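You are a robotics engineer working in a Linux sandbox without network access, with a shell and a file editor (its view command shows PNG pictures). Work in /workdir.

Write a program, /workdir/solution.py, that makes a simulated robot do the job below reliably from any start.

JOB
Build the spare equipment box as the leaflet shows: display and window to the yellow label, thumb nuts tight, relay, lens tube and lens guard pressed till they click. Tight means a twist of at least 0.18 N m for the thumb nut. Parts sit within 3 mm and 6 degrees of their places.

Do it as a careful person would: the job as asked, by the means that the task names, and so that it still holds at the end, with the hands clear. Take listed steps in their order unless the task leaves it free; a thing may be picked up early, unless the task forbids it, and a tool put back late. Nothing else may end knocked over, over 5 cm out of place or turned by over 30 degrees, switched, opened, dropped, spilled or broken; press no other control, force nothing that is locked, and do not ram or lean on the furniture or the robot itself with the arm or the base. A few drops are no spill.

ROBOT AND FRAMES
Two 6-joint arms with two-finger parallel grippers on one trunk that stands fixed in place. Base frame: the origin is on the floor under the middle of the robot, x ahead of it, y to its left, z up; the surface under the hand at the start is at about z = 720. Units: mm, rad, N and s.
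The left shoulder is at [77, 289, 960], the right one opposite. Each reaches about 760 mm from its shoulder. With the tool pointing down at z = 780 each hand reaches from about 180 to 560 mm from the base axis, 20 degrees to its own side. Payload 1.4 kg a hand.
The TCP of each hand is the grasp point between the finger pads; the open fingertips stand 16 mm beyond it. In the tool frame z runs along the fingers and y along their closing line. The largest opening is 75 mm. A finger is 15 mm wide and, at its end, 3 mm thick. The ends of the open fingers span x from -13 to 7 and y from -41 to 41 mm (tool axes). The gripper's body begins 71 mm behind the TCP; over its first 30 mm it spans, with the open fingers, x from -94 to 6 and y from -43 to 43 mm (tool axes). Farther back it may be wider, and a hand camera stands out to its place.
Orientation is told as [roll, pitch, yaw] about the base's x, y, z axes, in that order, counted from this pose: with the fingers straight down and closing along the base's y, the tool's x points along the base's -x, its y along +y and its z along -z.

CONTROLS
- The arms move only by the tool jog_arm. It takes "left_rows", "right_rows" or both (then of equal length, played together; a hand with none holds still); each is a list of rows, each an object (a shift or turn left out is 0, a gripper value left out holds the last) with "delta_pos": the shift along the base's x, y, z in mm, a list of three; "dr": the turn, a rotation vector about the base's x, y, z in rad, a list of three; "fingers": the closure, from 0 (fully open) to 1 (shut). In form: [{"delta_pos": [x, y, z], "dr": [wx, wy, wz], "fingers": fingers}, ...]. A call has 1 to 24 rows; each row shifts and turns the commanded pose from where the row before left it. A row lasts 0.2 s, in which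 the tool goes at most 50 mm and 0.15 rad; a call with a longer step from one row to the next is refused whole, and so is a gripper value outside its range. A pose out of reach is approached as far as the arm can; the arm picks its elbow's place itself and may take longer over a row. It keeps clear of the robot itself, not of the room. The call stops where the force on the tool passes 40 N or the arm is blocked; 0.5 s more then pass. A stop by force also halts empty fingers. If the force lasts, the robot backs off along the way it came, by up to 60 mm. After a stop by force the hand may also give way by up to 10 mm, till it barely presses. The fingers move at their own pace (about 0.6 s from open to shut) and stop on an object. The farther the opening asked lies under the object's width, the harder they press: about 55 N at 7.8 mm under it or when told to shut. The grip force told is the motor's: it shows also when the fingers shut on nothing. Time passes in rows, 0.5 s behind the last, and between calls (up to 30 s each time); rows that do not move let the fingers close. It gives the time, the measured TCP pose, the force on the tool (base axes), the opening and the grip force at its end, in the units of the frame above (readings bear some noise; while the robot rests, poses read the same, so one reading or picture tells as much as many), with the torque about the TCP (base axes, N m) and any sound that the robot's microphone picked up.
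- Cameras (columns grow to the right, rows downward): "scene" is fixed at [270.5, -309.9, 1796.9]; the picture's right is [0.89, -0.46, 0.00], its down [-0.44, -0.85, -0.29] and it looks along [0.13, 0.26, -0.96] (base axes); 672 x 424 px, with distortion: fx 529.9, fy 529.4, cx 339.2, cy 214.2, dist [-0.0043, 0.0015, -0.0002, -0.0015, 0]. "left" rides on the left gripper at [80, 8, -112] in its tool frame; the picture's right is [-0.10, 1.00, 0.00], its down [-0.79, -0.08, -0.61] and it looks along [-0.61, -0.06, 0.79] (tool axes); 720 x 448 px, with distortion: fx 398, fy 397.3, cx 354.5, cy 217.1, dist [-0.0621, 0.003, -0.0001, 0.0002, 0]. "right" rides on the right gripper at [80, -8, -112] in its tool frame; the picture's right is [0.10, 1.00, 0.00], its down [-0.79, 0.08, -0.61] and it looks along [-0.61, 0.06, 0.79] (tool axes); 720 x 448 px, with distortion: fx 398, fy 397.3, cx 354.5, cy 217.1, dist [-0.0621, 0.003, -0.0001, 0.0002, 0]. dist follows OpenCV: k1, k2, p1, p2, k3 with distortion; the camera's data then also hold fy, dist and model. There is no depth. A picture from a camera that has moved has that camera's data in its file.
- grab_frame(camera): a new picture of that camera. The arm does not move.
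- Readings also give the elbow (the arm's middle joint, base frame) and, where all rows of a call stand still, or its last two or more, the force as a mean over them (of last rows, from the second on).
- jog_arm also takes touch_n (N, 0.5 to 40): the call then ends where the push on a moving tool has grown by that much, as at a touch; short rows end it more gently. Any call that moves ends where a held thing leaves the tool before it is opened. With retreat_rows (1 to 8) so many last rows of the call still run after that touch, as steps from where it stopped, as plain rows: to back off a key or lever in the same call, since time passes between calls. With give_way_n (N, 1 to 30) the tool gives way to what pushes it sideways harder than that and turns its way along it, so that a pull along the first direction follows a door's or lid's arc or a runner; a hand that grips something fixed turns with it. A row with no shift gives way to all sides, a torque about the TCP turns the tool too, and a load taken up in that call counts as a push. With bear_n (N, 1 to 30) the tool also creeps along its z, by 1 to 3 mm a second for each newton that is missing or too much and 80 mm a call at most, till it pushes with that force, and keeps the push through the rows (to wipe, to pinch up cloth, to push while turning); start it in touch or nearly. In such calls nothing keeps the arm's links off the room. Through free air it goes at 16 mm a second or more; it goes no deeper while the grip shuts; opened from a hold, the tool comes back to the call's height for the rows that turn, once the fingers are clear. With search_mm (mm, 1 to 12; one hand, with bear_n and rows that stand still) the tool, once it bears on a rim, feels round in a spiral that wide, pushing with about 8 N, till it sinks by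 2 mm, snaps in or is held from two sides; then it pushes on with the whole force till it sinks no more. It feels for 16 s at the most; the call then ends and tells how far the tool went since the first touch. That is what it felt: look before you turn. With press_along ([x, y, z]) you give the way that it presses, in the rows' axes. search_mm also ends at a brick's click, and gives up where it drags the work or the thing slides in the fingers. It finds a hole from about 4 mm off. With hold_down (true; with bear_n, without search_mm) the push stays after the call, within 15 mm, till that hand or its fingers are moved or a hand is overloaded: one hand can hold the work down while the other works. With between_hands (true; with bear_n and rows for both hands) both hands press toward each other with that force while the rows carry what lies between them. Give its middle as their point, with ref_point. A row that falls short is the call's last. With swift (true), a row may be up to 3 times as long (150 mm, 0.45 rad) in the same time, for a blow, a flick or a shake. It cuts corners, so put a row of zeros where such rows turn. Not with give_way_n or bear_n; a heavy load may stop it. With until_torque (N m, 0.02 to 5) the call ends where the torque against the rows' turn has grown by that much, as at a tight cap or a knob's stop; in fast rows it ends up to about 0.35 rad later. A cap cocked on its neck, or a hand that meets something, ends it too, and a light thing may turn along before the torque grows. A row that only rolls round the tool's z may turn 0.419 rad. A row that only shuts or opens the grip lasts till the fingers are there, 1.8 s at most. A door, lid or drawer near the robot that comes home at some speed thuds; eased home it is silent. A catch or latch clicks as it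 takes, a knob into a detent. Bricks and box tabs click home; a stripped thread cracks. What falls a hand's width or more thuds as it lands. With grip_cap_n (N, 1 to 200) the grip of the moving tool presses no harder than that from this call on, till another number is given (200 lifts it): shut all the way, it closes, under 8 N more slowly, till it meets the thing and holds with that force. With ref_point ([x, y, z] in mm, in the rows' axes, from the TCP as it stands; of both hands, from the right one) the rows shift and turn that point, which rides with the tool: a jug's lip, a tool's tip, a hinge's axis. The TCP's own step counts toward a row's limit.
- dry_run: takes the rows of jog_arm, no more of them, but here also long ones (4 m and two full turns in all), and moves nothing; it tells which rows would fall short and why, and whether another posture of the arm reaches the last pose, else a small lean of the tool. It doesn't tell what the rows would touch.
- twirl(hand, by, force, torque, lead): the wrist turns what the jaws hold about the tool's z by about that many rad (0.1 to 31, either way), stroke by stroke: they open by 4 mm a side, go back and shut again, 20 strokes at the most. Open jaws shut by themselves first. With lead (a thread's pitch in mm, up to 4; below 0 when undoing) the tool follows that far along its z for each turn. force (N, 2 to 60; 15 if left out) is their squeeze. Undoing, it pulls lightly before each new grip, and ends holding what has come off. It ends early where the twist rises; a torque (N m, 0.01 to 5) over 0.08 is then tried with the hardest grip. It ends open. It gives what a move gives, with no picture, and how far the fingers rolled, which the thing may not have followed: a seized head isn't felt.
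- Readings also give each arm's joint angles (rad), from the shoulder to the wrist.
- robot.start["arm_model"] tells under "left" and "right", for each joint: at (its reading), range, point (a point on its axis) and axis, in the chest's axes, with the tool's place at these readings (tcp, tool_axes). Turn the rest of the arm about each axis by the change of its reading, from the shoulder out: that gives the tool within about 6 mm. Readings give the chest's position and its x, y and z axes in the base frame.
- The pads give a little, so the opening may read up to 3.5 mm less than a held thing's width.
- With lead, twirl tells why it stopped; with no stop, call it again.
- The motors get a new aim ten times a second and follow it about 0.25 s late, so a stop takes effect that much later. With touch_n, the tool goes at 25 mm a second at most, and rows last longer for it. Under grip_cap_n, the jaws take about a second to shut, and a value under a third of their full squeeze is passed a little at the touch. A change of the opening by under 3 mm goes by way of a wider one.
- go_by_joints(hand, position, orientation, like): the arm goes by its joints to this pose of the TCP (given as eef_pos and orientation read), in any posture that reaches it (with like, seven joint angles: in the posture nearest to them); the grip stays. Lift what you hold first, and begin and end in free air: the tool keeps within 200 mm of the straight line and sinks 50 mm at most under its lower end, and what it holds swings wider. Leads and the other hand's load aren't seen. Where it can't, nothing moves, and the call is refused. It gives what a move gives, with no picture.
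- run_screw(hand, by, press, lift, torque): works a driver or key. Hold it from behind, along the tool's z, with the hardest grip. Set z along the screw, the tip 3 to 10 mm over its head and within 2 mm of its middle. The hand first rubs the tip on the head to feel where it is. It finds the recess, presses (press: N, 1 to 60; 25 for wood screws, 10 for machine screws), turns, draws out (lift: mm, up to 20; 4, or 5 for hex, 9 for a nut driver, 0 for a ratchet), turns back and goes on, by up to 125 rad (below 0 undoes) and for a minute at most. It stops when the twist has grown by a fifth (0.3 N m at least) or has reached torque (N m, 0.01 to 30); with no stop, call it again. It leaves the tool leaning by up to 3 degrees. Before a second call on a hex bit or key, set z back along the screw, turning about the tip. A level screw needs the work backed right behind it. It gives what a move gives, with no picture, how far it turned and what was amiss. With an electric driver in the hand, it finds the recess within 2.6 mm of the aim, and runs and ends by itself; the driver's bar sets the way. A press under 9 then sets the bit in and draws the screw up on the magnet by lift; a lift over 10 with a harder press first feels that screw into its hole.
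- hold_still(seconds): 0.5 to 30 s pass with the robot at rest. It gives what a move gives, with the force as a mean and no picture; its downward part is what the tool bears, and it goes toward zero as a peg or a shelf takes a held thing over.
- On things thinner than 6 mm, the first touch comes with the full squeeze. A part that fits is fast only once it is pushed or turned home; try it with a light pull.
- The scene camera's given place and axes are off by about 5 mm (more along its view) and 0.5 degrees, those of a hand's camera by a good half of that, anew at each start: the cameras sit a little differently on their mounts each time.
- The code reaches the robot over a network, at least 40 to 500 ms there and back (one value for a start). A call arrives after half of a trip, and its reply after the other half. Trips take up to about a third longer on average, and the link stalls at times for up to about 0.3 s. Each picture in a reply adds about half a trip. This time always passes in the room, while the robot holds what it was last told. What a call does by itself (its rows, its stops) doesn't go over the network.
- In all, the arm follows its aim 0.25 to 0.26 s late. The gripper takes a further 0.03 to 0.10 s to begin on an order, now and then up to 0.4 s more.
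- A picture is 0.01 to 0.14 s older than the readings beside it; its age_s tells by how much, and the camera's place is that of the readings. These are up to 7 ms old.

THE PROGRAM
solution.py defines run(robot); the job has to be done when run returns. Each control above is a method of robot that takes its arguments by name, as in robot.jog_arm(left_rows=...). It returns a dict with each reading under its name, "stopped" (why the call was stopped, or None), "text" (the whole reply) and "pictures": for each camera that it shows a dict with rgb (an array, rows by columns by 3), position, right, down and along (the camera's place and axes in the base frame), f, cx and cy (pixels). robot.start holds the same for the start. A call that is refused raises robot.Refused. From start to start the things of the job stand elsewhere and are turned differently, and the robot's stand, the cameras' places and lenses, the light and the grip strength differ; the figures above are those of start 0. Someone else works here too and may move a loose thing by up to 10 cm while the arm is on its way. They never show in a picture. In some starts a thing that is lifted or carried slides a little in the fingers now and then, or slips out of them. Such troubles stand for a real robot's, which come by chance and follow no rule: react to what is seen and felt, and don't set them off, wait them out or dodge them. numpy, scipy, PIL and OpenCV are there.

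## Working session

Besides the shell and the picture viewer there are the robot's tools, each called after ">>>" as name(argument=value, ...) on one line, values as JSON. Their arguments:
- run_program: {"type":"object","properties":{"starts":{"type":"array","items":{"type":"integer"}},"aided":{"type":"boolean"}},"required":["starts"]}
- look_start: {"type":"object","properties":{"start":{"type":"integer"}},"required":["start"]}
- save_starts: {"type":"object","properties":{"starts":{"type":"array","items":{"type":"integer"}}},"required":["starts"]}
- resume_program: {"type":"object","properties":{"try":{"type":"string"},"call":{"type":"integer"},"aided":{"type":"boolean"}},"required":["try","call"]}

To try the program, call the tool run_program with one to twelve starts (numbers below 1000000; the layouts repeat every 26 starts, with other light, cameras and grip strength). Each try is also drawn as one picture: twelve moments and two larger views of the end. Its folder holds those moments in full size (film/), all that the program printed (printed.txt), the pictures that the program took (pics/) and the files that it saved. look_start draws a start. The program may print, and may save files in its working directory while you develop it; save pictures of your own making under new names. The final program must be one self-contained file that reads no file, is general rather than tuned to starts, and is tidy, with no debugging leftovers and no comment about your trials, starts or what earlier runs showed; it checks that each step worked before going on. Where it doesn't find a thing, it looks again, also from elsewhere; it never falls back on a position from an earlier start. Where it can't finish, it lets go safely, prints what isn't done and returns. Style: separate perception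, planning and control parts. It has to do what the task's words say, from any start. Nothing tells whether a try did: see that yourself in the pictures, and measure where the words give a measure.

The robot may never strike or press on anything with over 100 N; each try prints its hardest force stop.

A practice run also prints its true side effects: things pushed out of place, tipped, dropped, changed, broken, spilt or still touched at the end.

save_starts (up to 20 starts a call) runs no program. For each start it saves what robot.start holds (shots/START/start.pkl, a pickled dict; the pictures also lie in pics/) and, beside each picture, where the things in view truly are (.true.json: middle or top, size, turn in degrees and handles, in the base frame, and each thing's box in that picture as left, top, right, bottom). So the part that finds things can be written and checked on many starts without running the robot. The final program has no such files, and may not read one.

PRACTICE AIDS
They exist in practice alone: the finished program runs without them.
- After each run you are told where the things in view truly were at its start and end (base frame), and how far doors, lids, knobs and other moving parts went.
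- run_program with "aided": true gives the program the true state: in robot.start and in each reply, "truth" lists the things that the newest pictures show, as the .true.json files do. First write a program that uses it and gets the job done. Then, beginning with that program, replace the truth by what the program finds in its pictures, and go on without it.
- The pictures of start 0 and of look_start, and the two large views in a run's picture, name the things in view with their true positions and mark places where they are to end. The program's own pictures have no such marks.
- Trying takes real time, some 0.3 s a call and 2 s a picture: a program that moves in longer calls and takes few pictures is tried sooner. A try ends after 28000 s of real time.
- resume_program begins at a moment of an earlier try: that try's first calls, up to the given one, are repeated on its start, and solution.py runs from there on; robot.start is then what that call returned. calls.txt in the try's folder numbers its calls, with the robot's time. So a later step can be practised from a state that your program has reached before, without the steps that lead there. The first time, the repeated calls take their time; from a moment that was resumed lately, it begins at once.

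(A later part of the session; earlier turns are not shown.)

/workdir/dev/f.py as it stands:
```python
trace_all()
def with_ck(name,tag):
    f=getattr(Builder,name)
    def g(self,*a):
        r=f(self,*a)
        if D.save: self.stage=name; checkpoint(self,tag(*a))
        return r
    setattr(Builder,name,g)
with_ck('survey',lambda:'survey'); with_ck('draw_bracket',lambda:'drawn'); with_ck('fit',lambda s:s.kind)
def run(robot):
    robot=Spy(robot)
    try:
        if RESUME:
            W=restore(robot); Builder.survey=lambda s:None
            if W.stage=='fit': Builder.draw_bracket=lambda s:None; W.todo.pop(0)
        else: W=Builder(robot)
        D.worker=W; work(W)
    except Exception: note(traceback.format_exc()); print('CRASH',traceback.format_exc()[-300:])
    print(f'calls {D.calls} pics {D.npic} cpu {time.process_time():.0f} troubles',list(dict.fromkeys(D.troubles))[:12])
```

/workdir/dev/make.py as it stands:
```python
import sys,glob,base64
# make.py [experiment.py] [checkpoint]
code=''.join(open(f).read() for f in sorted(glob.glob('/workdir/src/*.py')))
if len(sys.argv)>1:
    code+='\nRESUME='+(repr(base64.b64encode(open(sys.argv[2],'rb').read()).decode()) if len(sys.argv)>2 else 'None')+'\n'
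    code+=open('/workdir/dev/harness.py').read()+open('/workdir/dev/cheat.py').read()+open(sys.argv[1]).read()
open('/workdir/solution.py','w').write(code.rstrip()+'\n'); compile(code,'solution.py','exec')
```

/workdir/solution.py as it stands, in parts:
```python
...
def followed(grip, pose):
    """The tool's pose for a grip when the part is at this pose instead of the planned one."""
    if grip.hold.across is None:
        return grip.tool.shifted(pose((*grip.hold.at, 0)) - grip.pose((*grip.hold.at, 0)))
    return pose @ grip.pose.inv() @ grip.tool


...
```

```bash
cd /workdir; cat src/g_detect.py src/h_survey.py
```

```text
# ======================================================================================
# Perception: finding parts by colour and outline
# ======================================================================================

# Colours are told against the table's: log(red / green), log(blue / green), log(brightness).
ANY = 9.0
TONES = {
    "black": ((-0.1, 0.35), (-0.1, 0.3), (-ANY, -0.95)),
    "charcoal": ((0.03, 0.35), (0.0, 0.25), (-ANY, -0.25)),
    "grey": ((0.0, 0.25), (0.02, 0.22), (-0.35, ANY)),
    "white": ((-0.02, 0.3), (-0.05, 0.22), (0.1, ANY)),
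    "yellow": ((0.05, 0.55), (-ANY, -0.28), (-ANY, ANY)),
    "orange": ((0.5, 1.15), (-ANY, -0.18), (-ANY, ANY)),
    "red": ((0.55, ANY), (-0.3, 0.3), (-ANY, ANY)),
    "green": ((-ANY, -0.22), (-ANY, -0.22), (-ANY, ANY)),
    "slate": ((-0.32, -0.02), (0.14, 0.45), (-1.1, ANY)),
    "blue": ((-ANY, -0.2), (0.22, ANY), (-ANY, ANY)),
    "table": ((-0.13, 0.085), (-0.13, 0.085), (-1.1, 0.9)),
}
# Where each kind shows which colour: (colours, radius, height, on a side or on top, middle).
PAINTS = {
    "damper": [("black", 9.9, 8, "side"), ("black charcoal grey", 6.7, 14.7, "top")],
    "sleeve": [("white", 5.2, 45.6, "top")],
    "nut": [("yellow", 8.5, 13.9, "top"), ("yellow", 12.4, 9, "side")],
    "guard": [("yellow", 8.5, 13.2, "top"), ("yellow", 12.9, 7, "side")],
    "cell": [("green", 6.8, 12, "side"), ("green", 6.8, 24, "side")],
    "drier": [("slate", 8.8, 17, "side"), ("white", 4, 32.8, "top")],
    "tube": [("red", 7.8, 13, "side"), ("red", 6.4, 23.8, "top")],
    "relay": [("orange", 6, 30.1, "top")],
    "gauge": [("grey white", 14, 35.4, "top"), ("red black charcoal", 1.5, 41.5, "top")],
    "plate": [("blue", 12, 4.4, "top", GAUGE_SEAT)],
    "hood": [("grey white", 10, 49.6, "top", (40, 0)), ("grey white", 10, 49.6, "top", (-40, 0)),
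             ("black charcoal", 3, 68.5, "top", (0, HOOD_HANDLE_Y))],
    "bracket": [("grey white", 28, 19.3, "top")],
}
# For the small kinds: the colours of the blob that gives one away, its radius and its height.
BLOBS = {"damper": ("black charcoal", 9, 9), "nut": ("yellow", 12, 10), "guard": ("yellow", 12, 9),
         "cell": ("green", 6.5, 17), "drier": ("slate", 6, 8), "tube": ("red", 7.5, 14),
         "relay": ("orange", 10, 24), "sleeve": (None, 7, 45.6)}
# The colours that a part shows when it has toppled.
BODIES = {"damper": "black charcoal", "sleeve": "white grey", "nut": "yellow", "guard": "yellow", "cell": "green",
          "drier": "slate white", "tube": "red", "relay": "orange", "gauge": "grey white black charcoal table",
          "plate": "blue black", "hood": "grey white black charcoal"}
# For the large kinds: the height of the face whose outline gives one away.
FACES = {"bracket": 19.3, "hood": 49.6, "plate": 4.4, "gauge": 35.4}


class Grid:
    """Square cells over a part of the table. Maps on it have a row for each y and a column for each x."""

    def __init__(self, low, high, cell=2.0):
        self.low, self.cell = np.array(low, float), cell
        self.size = tuple(int(n) for n in np.ceil((np.array(high) - self.low) / cell / 8) * 8)

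    def place(self, column, row):
        return self.low + self.cell * np.stack([column, row], -1)

    def cells(self, points):
        return (points[..., :2] - self.low) / self.cell

    def points(self):
        return self.place(*np.meshgrid(*map(np.arange, self.size)))

    def pixels(self, picture, z):
        """Each cell's pixel at the level z, and whether the picture shows it."""
        coarse = self.place(*np.meshgrid(*[np.arange(-4.5, n + 8, 8) for n in self.size]))
        local = picture.pose.inv()(np.dstack([coarse, np.full(coarse.shape[:2], z)]))
        pixels = np.where(local[..., 2:] > 40, picture.pixels(local), -1e4).astype(np.float32)
        pixels = cv2.resize(pixels, None, fx=8, fy=8)[8:-8, 8:-8]
        return pixels, cv2.remap(picture.free, pixels, None, cv2.INTER_NEAREST)


WORK_AREA = Grid((180, -720), (860, 520))
FLOOR = Grid((20, -800), (908, 760), 1.0)


def table_colour(pictures):
    """The table's colour as one camera sees it."""
    points = Grid((260, -540), (700, 320), 16).points.reshape(-1, 2)
    points = np.column_stack([points, np.full(len(points), TABLE_Z)])
    return np.median(np.vstack([p.colours(p.project(points[visible(p, points, ())])) for p in pictures]), 0)


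def tones_of(picture, rgb):
    r, g, b = np.moveaxis(np.log((rgb + np.float32(6)) / (picture.table + 6).astype(np.float32)), -1, 0)
    return r - g, b - g, (r + g + b) / 3


def likeness(tones, names):
    """How well tones match one of the named colours, from 0 to 1."""
    def one(name):
        inside = [np.minimum(tone - low, high - tone) / soft
                  for tone, (low, high), soft in zip(tones, TONES[name], (0.06, 0.06, 0.2))]
        return np.clip(np.minimum.reduce(inside) + 0.5, 0, 1)
    return np.maximum.reduce([one(name) for name in names.split()])


def paint_points(pose, eye, radius, z, face, middle=(0, 0)):
    """Points on a ring of a part's side or top, as far as it faces the eye."""
    away = pose.inv()(eye)
    a = np.arctan2(away[1], away[0]) + np.linspace(-1, 1, 9) * (0.7 if face == "side" else 2.8)
    points = pose(np.column_stack([middle[0] + radius * np.cos(a), middle[1] + radius * np.sin(a), 0 * a + z]))
    return points if face == "side" or away[2] > z + 0.2 * norm(away) else points[:0]


def seen_tones(picture, points, blockers=()):
    return tones_of(picture, picture.colours(picture.project(points[visible(picture, points, blockers)])))


def colour_match(pictures, kind, pose, blockers=()):
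    """How well the pictures show the kind's colours at this pose, from 0 to 1."""
    shape, matches = SHAPES[kind], []
    core = pose(shape.middle + 0.6 * (shape.hulls[0] - shape.middle))
    for names, *place in [(BODIES[kind],)] if toppled(pose) else PAINTS[kind]:
        values = np.concatenate([likeness(seen_tones(p, paint_points(pose, p.pose.p, *place) if place else core, blockers), names)
                                 for p in pictures])
        if len(values):
            matches.append((values.sum() + 0.5) / (len(values) + 1))
    return float(np.mean(matches) + min(matches)) / 2 if matches else 0.5


def ring_mean(image, cell, inner, outer):
    n = int(outer / cell + 1)
    radius = np.hypot(*np.mgrid[-n:n + 1, -n:n + 1]) * cell
    kernel = np.clip(np.minimum(outer - radius, radius - inner) / cell + 0.5, 0, 1)
    return cv2.filter2D(image, -1, (kernel / kernel.sum()).astype(np.float32))


def peaks(image, width, least, most):
    """Columns and rows of the highest local maxima."""
    rows, columns = np.nonzero((image >= cv2.dilate(image, np.ones((width, width), np.uint8))) & (image > least))
    order = np.argsort(-image[rows, columns])[:most]
    return columns[order], rows[order]


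def blob_map(picture, kind, grid, level):
    """How much each cell looks like a blob of a small part's colour and size, and whether it shows well."""
    names, radius, z = BLOBS[kind]
    pixels, shown = grid.pixels(picture, level + z)
    tones = tones_of(picture, cv2.remap(picture.rgb, pixels, None, cv2.INTER_LINEAR))
    if names:
        cue = cv2.GaussianBlur(likeness(tones, names) * shown, (0, 0), 0.3 * radius / grid.cell)
        value = ring_mean(cue, grid.cell, -9, radius) - 1.2 * ring_mean(cue, grid.cell, 1.7 * radius, 2.2 * radius)
    else:
        hole, rim, outside = (ring_mean(tones[2], grid.cell, *r) for r in ((-9, 2), (4, 6.5), (8.5, 11)))
        value = cv2.dilate(2 * (rim - np.maximum(hole, outside)) * (rim > -0.1), np.ones((3, 3), np.uint8))
    shown = shown * (np.hypot(*(grid.points - picture.pose.p[:2]).T).T < 1.8 * (picture.pose.p[2] - TABLE_Z))
    return np.clip(value, 0, 1) * shown, shown


def blob_guesses(pictures, kind, grid, level):
    """Poses at which the pictures, taken together, show a blob of a small part's colour and size."""
    values, shown = map(sum, zip(*(blob_map(picture, kind, grid, level) for picture in pictures)))
    value = cv2.blur((values / (shown + 0.5)).astype(np.float32), (3, 3))
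    return [upright(*place, level) for place in grid.place(*peaks(value, 7, 0.06, 2 * COUNTS[kind] + 6))]


def outline_guesses(pictures, grid, points, ways, colours=None, most=10):
    """Level moves that bring an outline, and the colours inside it, to where the pictures taken together show them."""
    sums, tints, weights = 0.0, 0.0, 0.4
    for picture in pictures:
        pixels, shown = grid.pixels(picture, np.median(points[:, 2]))
        shown = cv2.erode(shown, np.ones((3, 3), np.uint8))
        flat = cv2.remap(picture.rgb, pixels, None, cv2.INTER_LINEAR, borderMode=cv2.BORDER_REPLICATE)
        sums = sums + np.array([cv2.dilate(layer, np.ones((3, 3), np.uint8)) for layer in edge_layers(flat, shown)], np.float32)
        tints = tints + shown * (0.3 + 0.7 * likeness(tones_of(picture, flat), colours) if colours else 1.0)
        weights = weights + shown.astype(np.float32)
    layers = np.pad(sums / weights / 255, ((0, 0), (64, 64), (64, 64)))
    best, best_yaw = np.zeros(grid.size[::-1], np.float32), np.zeros(grid.size[::-1])
    for yaw in np.linspace(-np.pi, np.pi, 2 * int(max(0.6 * np.hypot(*points[:, :2].T).max(), 12)), endpoint=False):
        shifts = np.round(points @ rot_z(yaw).T / grid.cell).astype(int) + 64
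        value = np.zeros_like(best)
        for (column, row, _), layer in zip(shifts, layer_of(ways @ rot_z(yaw + np.pi / 2).T)):
            value += layers[layer, row:row + grid.size[1], column:column + grid.size[0]]
        best_yaw[value > best] = yaw
        best = np.maximum(best, value)
    best = best / len(points) * (cv2.blur((tints / weights).astype(np.float32), (5, 5)) if colours else 1)
    columns, rows = peaks(cv2.blur(best, (3, 3)), 11, 0.15, most)
    return [upright(*place, 0.0, yaw) for place, yaw in zip(grid.place(columns, rows), best_yaw[rows, columns])]


def face_guesses(pictures, kind, grid, level=TABLE_Z, most=10):
    """Poses at which the outline of a large part's face shows."""
    points, ways, _ = SHAPES[kind].edges(1e4 * UP, 9.0)
    face = np.abs(points[:, 2] - FACES[kind]) < 0.1
    return [move.raised(level) for move in outline_guesses(pictures, grid, points[face] + level * UP, ways[face], most=most)]


def toppled_guesses(pictures, kind, grid, level, lie):
    """Poses at which the outline shows that a part has from above when it lies so."""
    pose = resting(kind, lie, level * UP)
    points, ways, _ = SHAPES[kind].edges(pose.inv()(1e4 * UP), 3.0)
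    return [move @ pose for move in outline_guesses(pictures, grid, pose(points), ways @ pose.R.T, BODIES[kind], 5)]


def plate_guess(pictures, grid, seed):
    """A pose, leaning any way, at which the plate covers the blue of the pictures and no more than that."""
    rim = np.vstack([edge[0] for edge in SHAPES["plate"].solids[0].edges(1e4 * UP, 14.0)])
    points = np.vstack([rim * share for share in (0.45, 0.93, 1.08)])
    signs, draw = np.repeat([1.0, 1.0, -1.0], len(rim)), np.random.default_rng(seed)
    blues = [(likeness(tones_of(p, p.rgb), "blue") - 0.3).astype(np.float32) * p.free for p in pictures]
    trials = draw.uniform((*grid.low, TABLE_Z, -0.8, -0.8, 0), (*grid.place(*grid.size), TABLE_Z + 105, 0.8, 0.8, np.pi), (2500, 6))
    for spread in 0.82 ** np.arange(16):
        turns = (Rotation.from_rotvec(trials[:, 3:] * (1, 1, 0)) * Rotation.from_rotvec(trials[:, 3:] * UP)).as_matrix()
        placed = points @ turns.transpose(0, 2, 1) + trials[:, None, :3]
        values = sum(sample(blue, p.project(placed), border=cv2.BORDER_CONSTANT) @ signs for p, blue in zip(pictures, blues))
        order = np.argsort(50 * (placed[..., 2].min(1) < TABLE_Z - 5) - values)[:25]
        best = Pose(trials[order[0], :3], turns[order[0]])
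        trials = np.vstack([trials[order], trials[order].repeat(24, 0) + spread * draw.normal(size=(600, 6)) * (14, 14, 18, 0.3, 0.3, 0.4)])
    return best


def best_views(pictures, shape, pose, blockers, most=5):
    """The pictures that show most of a shape from nearest."""
    corners = pose(shape.corners)
    worth = {p: visible(p, corners, blockers).mean() ** 2 / norm(p.pose.p - pose.p) for p in pictures if in_view(p, shape, pose)}
    return sorted((p for p in worth if worth[p] > 0), key=worth.get, reverse=True)[:most]


def check_guess(pictures, kind, guess, blockers=()):
    """Fits a part near a guessed pose. The fit's score also counts its colours."""
    shape = SHAPES[kind]
    pictures = best_views(pictures, shape, guess, blockers)
    if not pictures or colour_match(pictures, kind, guess, blockers) < 0.12:
        return Fit(guess)
    freedom = freedom_of((3, 3, 0), (0, 0, 3)) if kind in FACES else freedom_of((3.5, 3.5, 2), (0, 0, 12))
    fit = fit_shape(pictures, shape, guess, freedom, blockers)
    rise = fit.pose.p[2] - guess.p[2]
    return Fit(fit.pose.raised(-rise * (abs(rise) < 3)), fit.score * colour_match(pictures, kind, fit.pose, blockers), fit.count)


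def check_leaning(pictures, kind, guess, blockers):
    """Fits a part that may lean any way. A lean too small to be sure of is left out."""
    shape, pose = SHAPES[kind], guess
    pictures = best_views(pictures, shape, guess, blockers, 4)
    for shift, turn in (((6, 6, 9), (12, 12, 5)), (3, 5)):
        fit = fit_shape(pictures, shape, pose, freedom_of(shift, turn), blockers, search=4)
        pose = fit.pose
    if not fit.count or footing(kind, pose)[2] < TABLE_Z - 4:
        return Fit(guess)
    if norm(vector_of(pose.R @ levelled(kind, pose).R.T)) < 0.035 + 1.5 / shape.reach:
        pose = levelled(kind, pose)
    return Fit(pose, fit.score * colour_match(pictures, kind, pose, blockers), fit.count)


def distinct(items, place_of, distance):
    """Those items that lie farther than the distance from all kept before them."""
    kept = []
    for item in items:
        if all(norm(place_of(item)[:2] - place_of(other)[:2]) > distance for other in kept):
            kept.append(item)
    return kept


def ranked(fits, kind):
    fits = sorted((fit for fit in fits if fit.count), key=lambda fit: -fit.weight)
    return distinct(fits, lambda fit: footing(kind, fit.pose), 10)


def find(pictures, kind, grid=WORK_AREA, blockers=(), level=TABLE_Z):
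    """All places that look like an upright part of this kind on this level, the likeliest first."""
    guesses = (face_guesses if kind in FACES else blob_guesses)(pictures, kind, grid, level)
    yaws = np.arange(6) * np.pi / 6 if kind == "relay" else (0, np.pi) if kind in ("plate", "hood") else (0,)
    return ranked((check_guess(pictures, kind, g @ Pose(R=rot_z(yaw)), blockers) for g in guesses for yaw in yaws), kind)


def find_toppled(pictures, kind, grid, blockers, level):
    """All places that look like a toppled part of this kind on this level, the likeliest first."""
    guesses = [guess for lie in LIES[kind] for guess in toppled_guesses(pictures, kind, grid, level, lie)]
    if kind not in LIKE_ENDS:
        guesses += [guess.moved((0, 0, 0, 0, 0, np.pi), footing(kind, guess)) for guess in guesses]
    return ranked((check_guess(pictures, kind, guess, blockers) for guess in guesses), kind)


# ======================================================================================
# Perception: the whole table
# ======================================================================================

FOUND, SURE = 0.3, 0.55
LOW_LEVELS = [TABLE_Z, TABLE_Z + 8]
OWN_STRIP = 200.0
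# The marked area on a part's front side: half its width, its y, its least and greatest height.
FRONTS = {"bracket": (28, -52.4, 7, 14), "gauge": (34, -19.4, 6, 34)}


def overall(scores):
    """How well a whole picture agreed with the belief."""
    return sum(score * count for score, count in scores.values()) / (sum(count for _, count in scores.values()) + 20)


def bracket_sightings(pictures):
    """Pictures and fits of what looks like the bracket while the cameras are only roughly known, the likeliest first."""
    doubtful, middle = [], WORK_AREA.points.mean((0, 1))
    centres = {picture: picture.on_level(picture.centre - (0, 60), TABLE_Z)[:2] for picture in pictures}
    for picture, centre in sorted(centres.items(), key=lambda entry: norm(entry[1] - middle)):
        guesses = face_guesses([picture], "bracket", Grid(centre - 330, centre + 330, 3.0), most=3)
        fits = [fit_shape([picture], SHAPES["bracket"], guess, freedom_of(*spreads))
                for guess in guesses if colour_match([picture], "bracket", guess) > 0.2
                for spreads in (((4, 4, 6), (1.5, 1.5, 2)), ((6, 6, 10), 3))]
        fit = max((fit for fit in fits if fit.count > 150), key=lambda fit: fit.weight, default=Fit(None))
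        if fit.weight > 0.6:
            yield picture, fit
        elif fit.weight > 0.38:
            doubtful.append((picture, fit))
    yield from sorted(doubtful, key=lambda entry: -entry[1].weight)


def calibrate(belief, pictures, first=None):
    """Learns from those pictures that agree with the parts known so far, and gives them."""
    def shown(picture):
        belief.aim(picture)
        return np.inf if picture is first else len(expected_edges(picture, belief.placed(belief.standing())))

    used = []
    for picture in 2 * sorted(pictures, key=shown, reverse=True):
        if picture not in used:
            belief.note_joints(picture.side, picture.joints)
            kept = belief.mean.copy(), belief.cov.copy()
            if overall(belief.observe(picture)) > 0.4:
                used.append(picture)
            else:
                belief.mean, belief.cov = kept
                belief.aim(picture)
    return used


def is_free(kind, pose, placed):
    """Whether no known part is in the place of this one."""
    points = pose(SHAPES[kind].middle + 0.5 * (SHAPES[kind].corners - SHAPES[kind].middle))
    return all((shape.distance(there.inv()(points)) < 2).mean() < 0.2 for shape, there in placed)


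def name_parts(belief, pictures, kinds, level=TABLE_Z):
    """Finds the lost parts of these kinds. A place that looks like two kinds goes to the one that it suits better."""
    lost, known = [t for t in belief.things if t.where == "lost" and t.kind in kinds], belief.placed(belief.standing())
    fits = {kind: [fit for fit in find(pictures, kind, blockers=known, level=level) if fit.weight > FOUND and is_free(kind, fit.pose, known)]
            for kind in {thing.kind for thing in lost}}
    places = distinct([fit.pose.p for found in fits.values() for fit in found], lambda place: place, 10)
    table = [[next((fit for fit in fits[thing.kind] if norm(fit.pose.p[:2] - place[:2]) <= 10), Fit(None))
              for place in places] for thing in lost]
    weights = np.reshape([[fit.weight for fit in row] for row in table], (len(lost), len(places)))
    for row, column in zip(*linear_sum_assignment(weights, maximize=True)):
        if weights[row, column] > 0:
            belief.put(lost[row], table[row][column].pose)


def anchor(belief, pictures, first, fit):
    """Learns the hands' errors from the large parts, starting at one sighting of the bracket.

    Gives whether other pictures of both hands bear it out."""
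    belief.put(belief.of_kind("bracket")[0], upright(*fit.pose.p[:2], yaw=fit.pose.yaw), shift=25, turn=4)
    own, shares = [p for p in pictures if p.side == first.side], {side: 0.4 if side == first.side else 1.0 for side in SIDES}
    if len(calibrate(belief, own, first)) < 3:
        return False
    belief.doubt(shares, 3.0)
    calibrate(belief, own, first)
    name_parts(belief, own, FACES)
    sides = [picture.side for picture in calibrate(belief, pictures)]
    return min(map(sides.count, SIDES)) > 2


def map_table(belief, pictures):
    """Works out the hands' errors and the parts' places together. Gives whether the bracket was found."""
    for first, fit in itertools.islice(bracket_sightings(pictures), 5):
        if anchor(belief, pictures, first, fit):
            break
        belief.forget()
        for picture in pictures:
            belief.aim(picture)
    else:
        return False
    for kinds, level in ((FACES, TABLE_Z), (BLOBS, TABLE_Z), *((COUNTS, level) for level in LOW_LEVELS)):
        if any(thing.where == "lost" and thing.kind in kinds for thing in belief.things):
            name_parts(belief, pictures, kinds, level)
            belief.doubt(dict.fromkeys(SIDES, 0.4), 2.0)
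            calibrate(belief, pictures)
    return True


def levels_near(belief, thing):
    """The heights on which a part may have come to rest round the place where it was."""
    under = [t for t in belief.standing([thing]) if t.kind in FACES and norm((belief.pose(t).p - belief.pose(thing).p)[:2]) < t.shape.radius + 60]
    levels = LOW_LEVELS + [t.z + FACES[t.kind] for t in under] + [TABLE_Z + 25, TABLE_Z + 50]
    return LOW_LEVELS if thing.kind == "bracket" else distinct(levels, lambda level: np.array([level, 0]), 7)


def locate(belief, pictures, thing, grid, levels, guesses=()):
    """The best fit of a part that may stand, lie or lean at about any of these levels, or be at a guessed pose."""
    def best_of(fits):
        return max((fit for fit in fits if is_free(kind, fit.pose, others)), key=lambda fit: fit.weight, default=Fit(None))

    kind = thing.kind
    others = belief.placed(belief.standing(belief.assembly() if kind == "bracket" else [thing]))
    found = [[check_guess(pictures, kind, guess, others) for guess in guesses]]
    found += [way(pictures, kind, grid, others, level) for level in levels for way in (find, find_toppled)]
    best = best_of(itertools.chain(*found))
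    if best.weight > SURE or kind == "bracket":
        return best
    starts = [fit.pose for fit in sorted((fit for fits in found[1:] for fit in fits[:2]), key=lambda fit: -fit.weight)[:5]]
    if kind == "plate":
        starts = starts[:2] + [plate_guess(pictures[::len(pictures) // 10 + 1], grid, seed) for seed in range(3)]
    if kind not in LIKE_ENDS:
        starts += [pose.moved((0, 0, 0, *np.pi * pose.R @ resting_up(kind, pose)), pose(thing.shape.middle)) for pose in starts]
    leaning = best_of(check_leaning(pictures, kind, pose, others) for pose in starts)
    return leaning if leaning.weight > best.weight + 0.07 else best


def display_match(colours):
    """How much a patch with one sample a millimetre looks like the gauge's framed display."""
    pattern = np.ones((23, 63), np.float32)
    pattern[2:-1, 1:] = 0
    pattern[4:-3, 3:50] = 0.8
    brightness = np.log(colours.mean(2) + 6)
    return cv2.matchTemplate(brightness, cv2.GaussianBlur(pattern, (0, 0), 1.2), cv2.TM_CCOEFF_NORMED).max()


def front_evidence(pictures, kind, pose, blockers):
    """Above 0 if the front's mark shows on the side where this pose has it, below 0 if it belongs on the other."""
    half, y, low, high = FRONTS[kind]
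    x, z = np.meshgrid(np.arange(-half, half + 1), np.arange(low, high + 1))
    mark, total = np.dstack([x, np.full(x.shape, y), z]), 0.0
    for picture, (sign, turned) in itertools.product(pictures, ((1, pose), (-1, pose @ Pose(R=rot_z(np.pi))))):
        eye = turned.inv()(picture.pose.p) - mark.mean((0, 1))
        detail = picture.focal[0] * -eye[1] / (eye @ eye)
        if detail > 0.25 and visible(picture, turned(mark[::3, ::3].reshape(-1, 3)), blockers).mean() > 0.9:
            colours = picture.colours(picture.project(turned(mark)))
            match = display_match(colours) if kind == "gauge" else likeness(tones_of(picture, colours), "yellow").mean()
            total += sign * min(detail / 0.5, 1) * np.clip((match - 0.4) / 0.3, -1, 1)
    return total


def shows_foot(pictures, kind, pose, blockers):
    """Whether a part that seems upright lacks the mark on its top, and so stands on its head."""
    if kind not in MARKED_TOPS or toppled(pose):
        return False
    patch = pose([(x, y, SHAPES[kind].height) for x, y in itertools.product(np.linspace(-3.5, 3.5, 12), repeat=2)])
    uneven = [np.log(p.colours(p.project(patch)) + 6).std(0).max() for p in pictures
              if p.focal[0] * (p.pose.p[2] - patch[0, 2]) / norm(p.pose.p - patch[0]) ** 2 > 1 and visible(p, patch, blockers).all()]
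    return max(uneven, default=1.0) < MARKED_TOPS[kind]


def right_way_round(pictures, kind, pose, before, blockers):
    """Settles which end of a part is its top if only a mark tells that: lying, as it was before; standing, by the mark."""
    swapped = kind in MARKED_TOPS and toppled(pose) and pose.R[:2, 2] @ before.R[:2, 2] < -0.5
    return end_for_end(kind, pose) if swapped or shows_foot(pictures, kind, pose, blockers) else pose


def table_pixels(picture):
    """Where the table's colour shows, and the glare into which it fades without an edge."""
    tones = tones_of(picture, cv2.blur(picture.rgb, (3, 3)))
    tinted = likeness(tones, "table") > 0.5
    steps = cv2.morphologyEx(cv2.GaussianBlur(picture.rgb, (0, 0), 1.5), cv2.MORPH_GRADIENT, np.ones((3, 3), np.uint8))
    _, regions = cv2.connectedComponents((steps.max(2) < 7).astype(np.uint8) * picture.free, connectivity=4)
    share = np.bincount(regions.ravel(), tinted.ravel()) / np.bincount(regions.ravel())
    return tinted | ((regions > 0) & (share[regions] > 0.15) & (tones[2] > 0))


def table_votes(picture, placed):
    """For each pixel, its votes for and against the bare table. A known part counts a little for it."""
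    table = table_pixels(picture)
    votes = np.dstack([5 * table, 5 * ~table, ~table]).astype(np.uint8)
    for shape, pose in placed:
        for hull in shape.hulls if in_view(picture, shape, pose) else ():
            outline = cv2.convexHull(np.round(picture.project(pose(hull))).astype(np.int32))
            cv2.fillConvexPoly(votes, outline, (1, 0, 0))
            cv2.polylines(votes, [outline], True, (1, 0, 0), 7)
    return votes * picture.free[..., None]


def clutter_map(pictures, placed):
    """On the floor's grid: how high other things stand on each cell, and whether it is bare table.

    A cell is filled up to the first level through which the table shows. What fewer than two pictures
    speak for is taken to be of middling height at the most."""
    grid = Grid(FLOOR.low, FLOOR.low + FLOOR.size, 3.0)
    levels = np.array([0, 12, 22, 35, 50, 70, 100, 140, 200, 280], np.float32)
    votes = np.zeros((len(levels), *grid.size[::-1], 3), np.int16)
    for picture in pictures:
        ballot = table_votes(picture, placed)
        votes += np.array([cv2.remap(ballot, grid.pixels(picture, TABLE_Z + level)[0], None, cv2.INTER_NEAREST) for level in levels])
    clear, filled, witnesses = np.moveaxis(votes, -1, 0)
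    empty = (4 * clear > filled) | ((witnesses < 2) & (levels[:, None, None] >= 70))
    empty[-1] = True
    heights = cv2.morphologyEx(levels[empty.argmax(0)], cv2.MORPH_OPEN, np.ones((2, 2), np.uint8))
    x, y = grid.points[0, :, 0], grid.points[:, 0, 1]
    front_edge = x[(x < 330) & ((heights[np.abs(y) < 450] > 0).mean(0) > 0.6)].max(initial=FLOOR.low[0])
    beyond = np.broadcast_to(x < max(front_edge + 12, OWN_STRIP), heights.shape)
    maps = np.where(beyond, 0, heights), ((heights == 0) & ~beyond).astype(np.uint8)
    return [cv2.resize(image, FLOOR.size, interpolation=cv2.INTER_NEAREST) for image in maps]
```

```bash
cd /workdir; python dev/make.py dev/f.py; python -c "compile(open('solution.py').read(),'s','exec')"
(while true; do free -m | awk 'NR==2{print strftime("%H:%M"),$3,$7}' >> /tmp/mem035.txt; sleep 120; [ $(wc -l < /tmp/mem035.txt) -gt 55 ] && break; done > /dev/null 2>&1 &)
```

```text
(no output)
```

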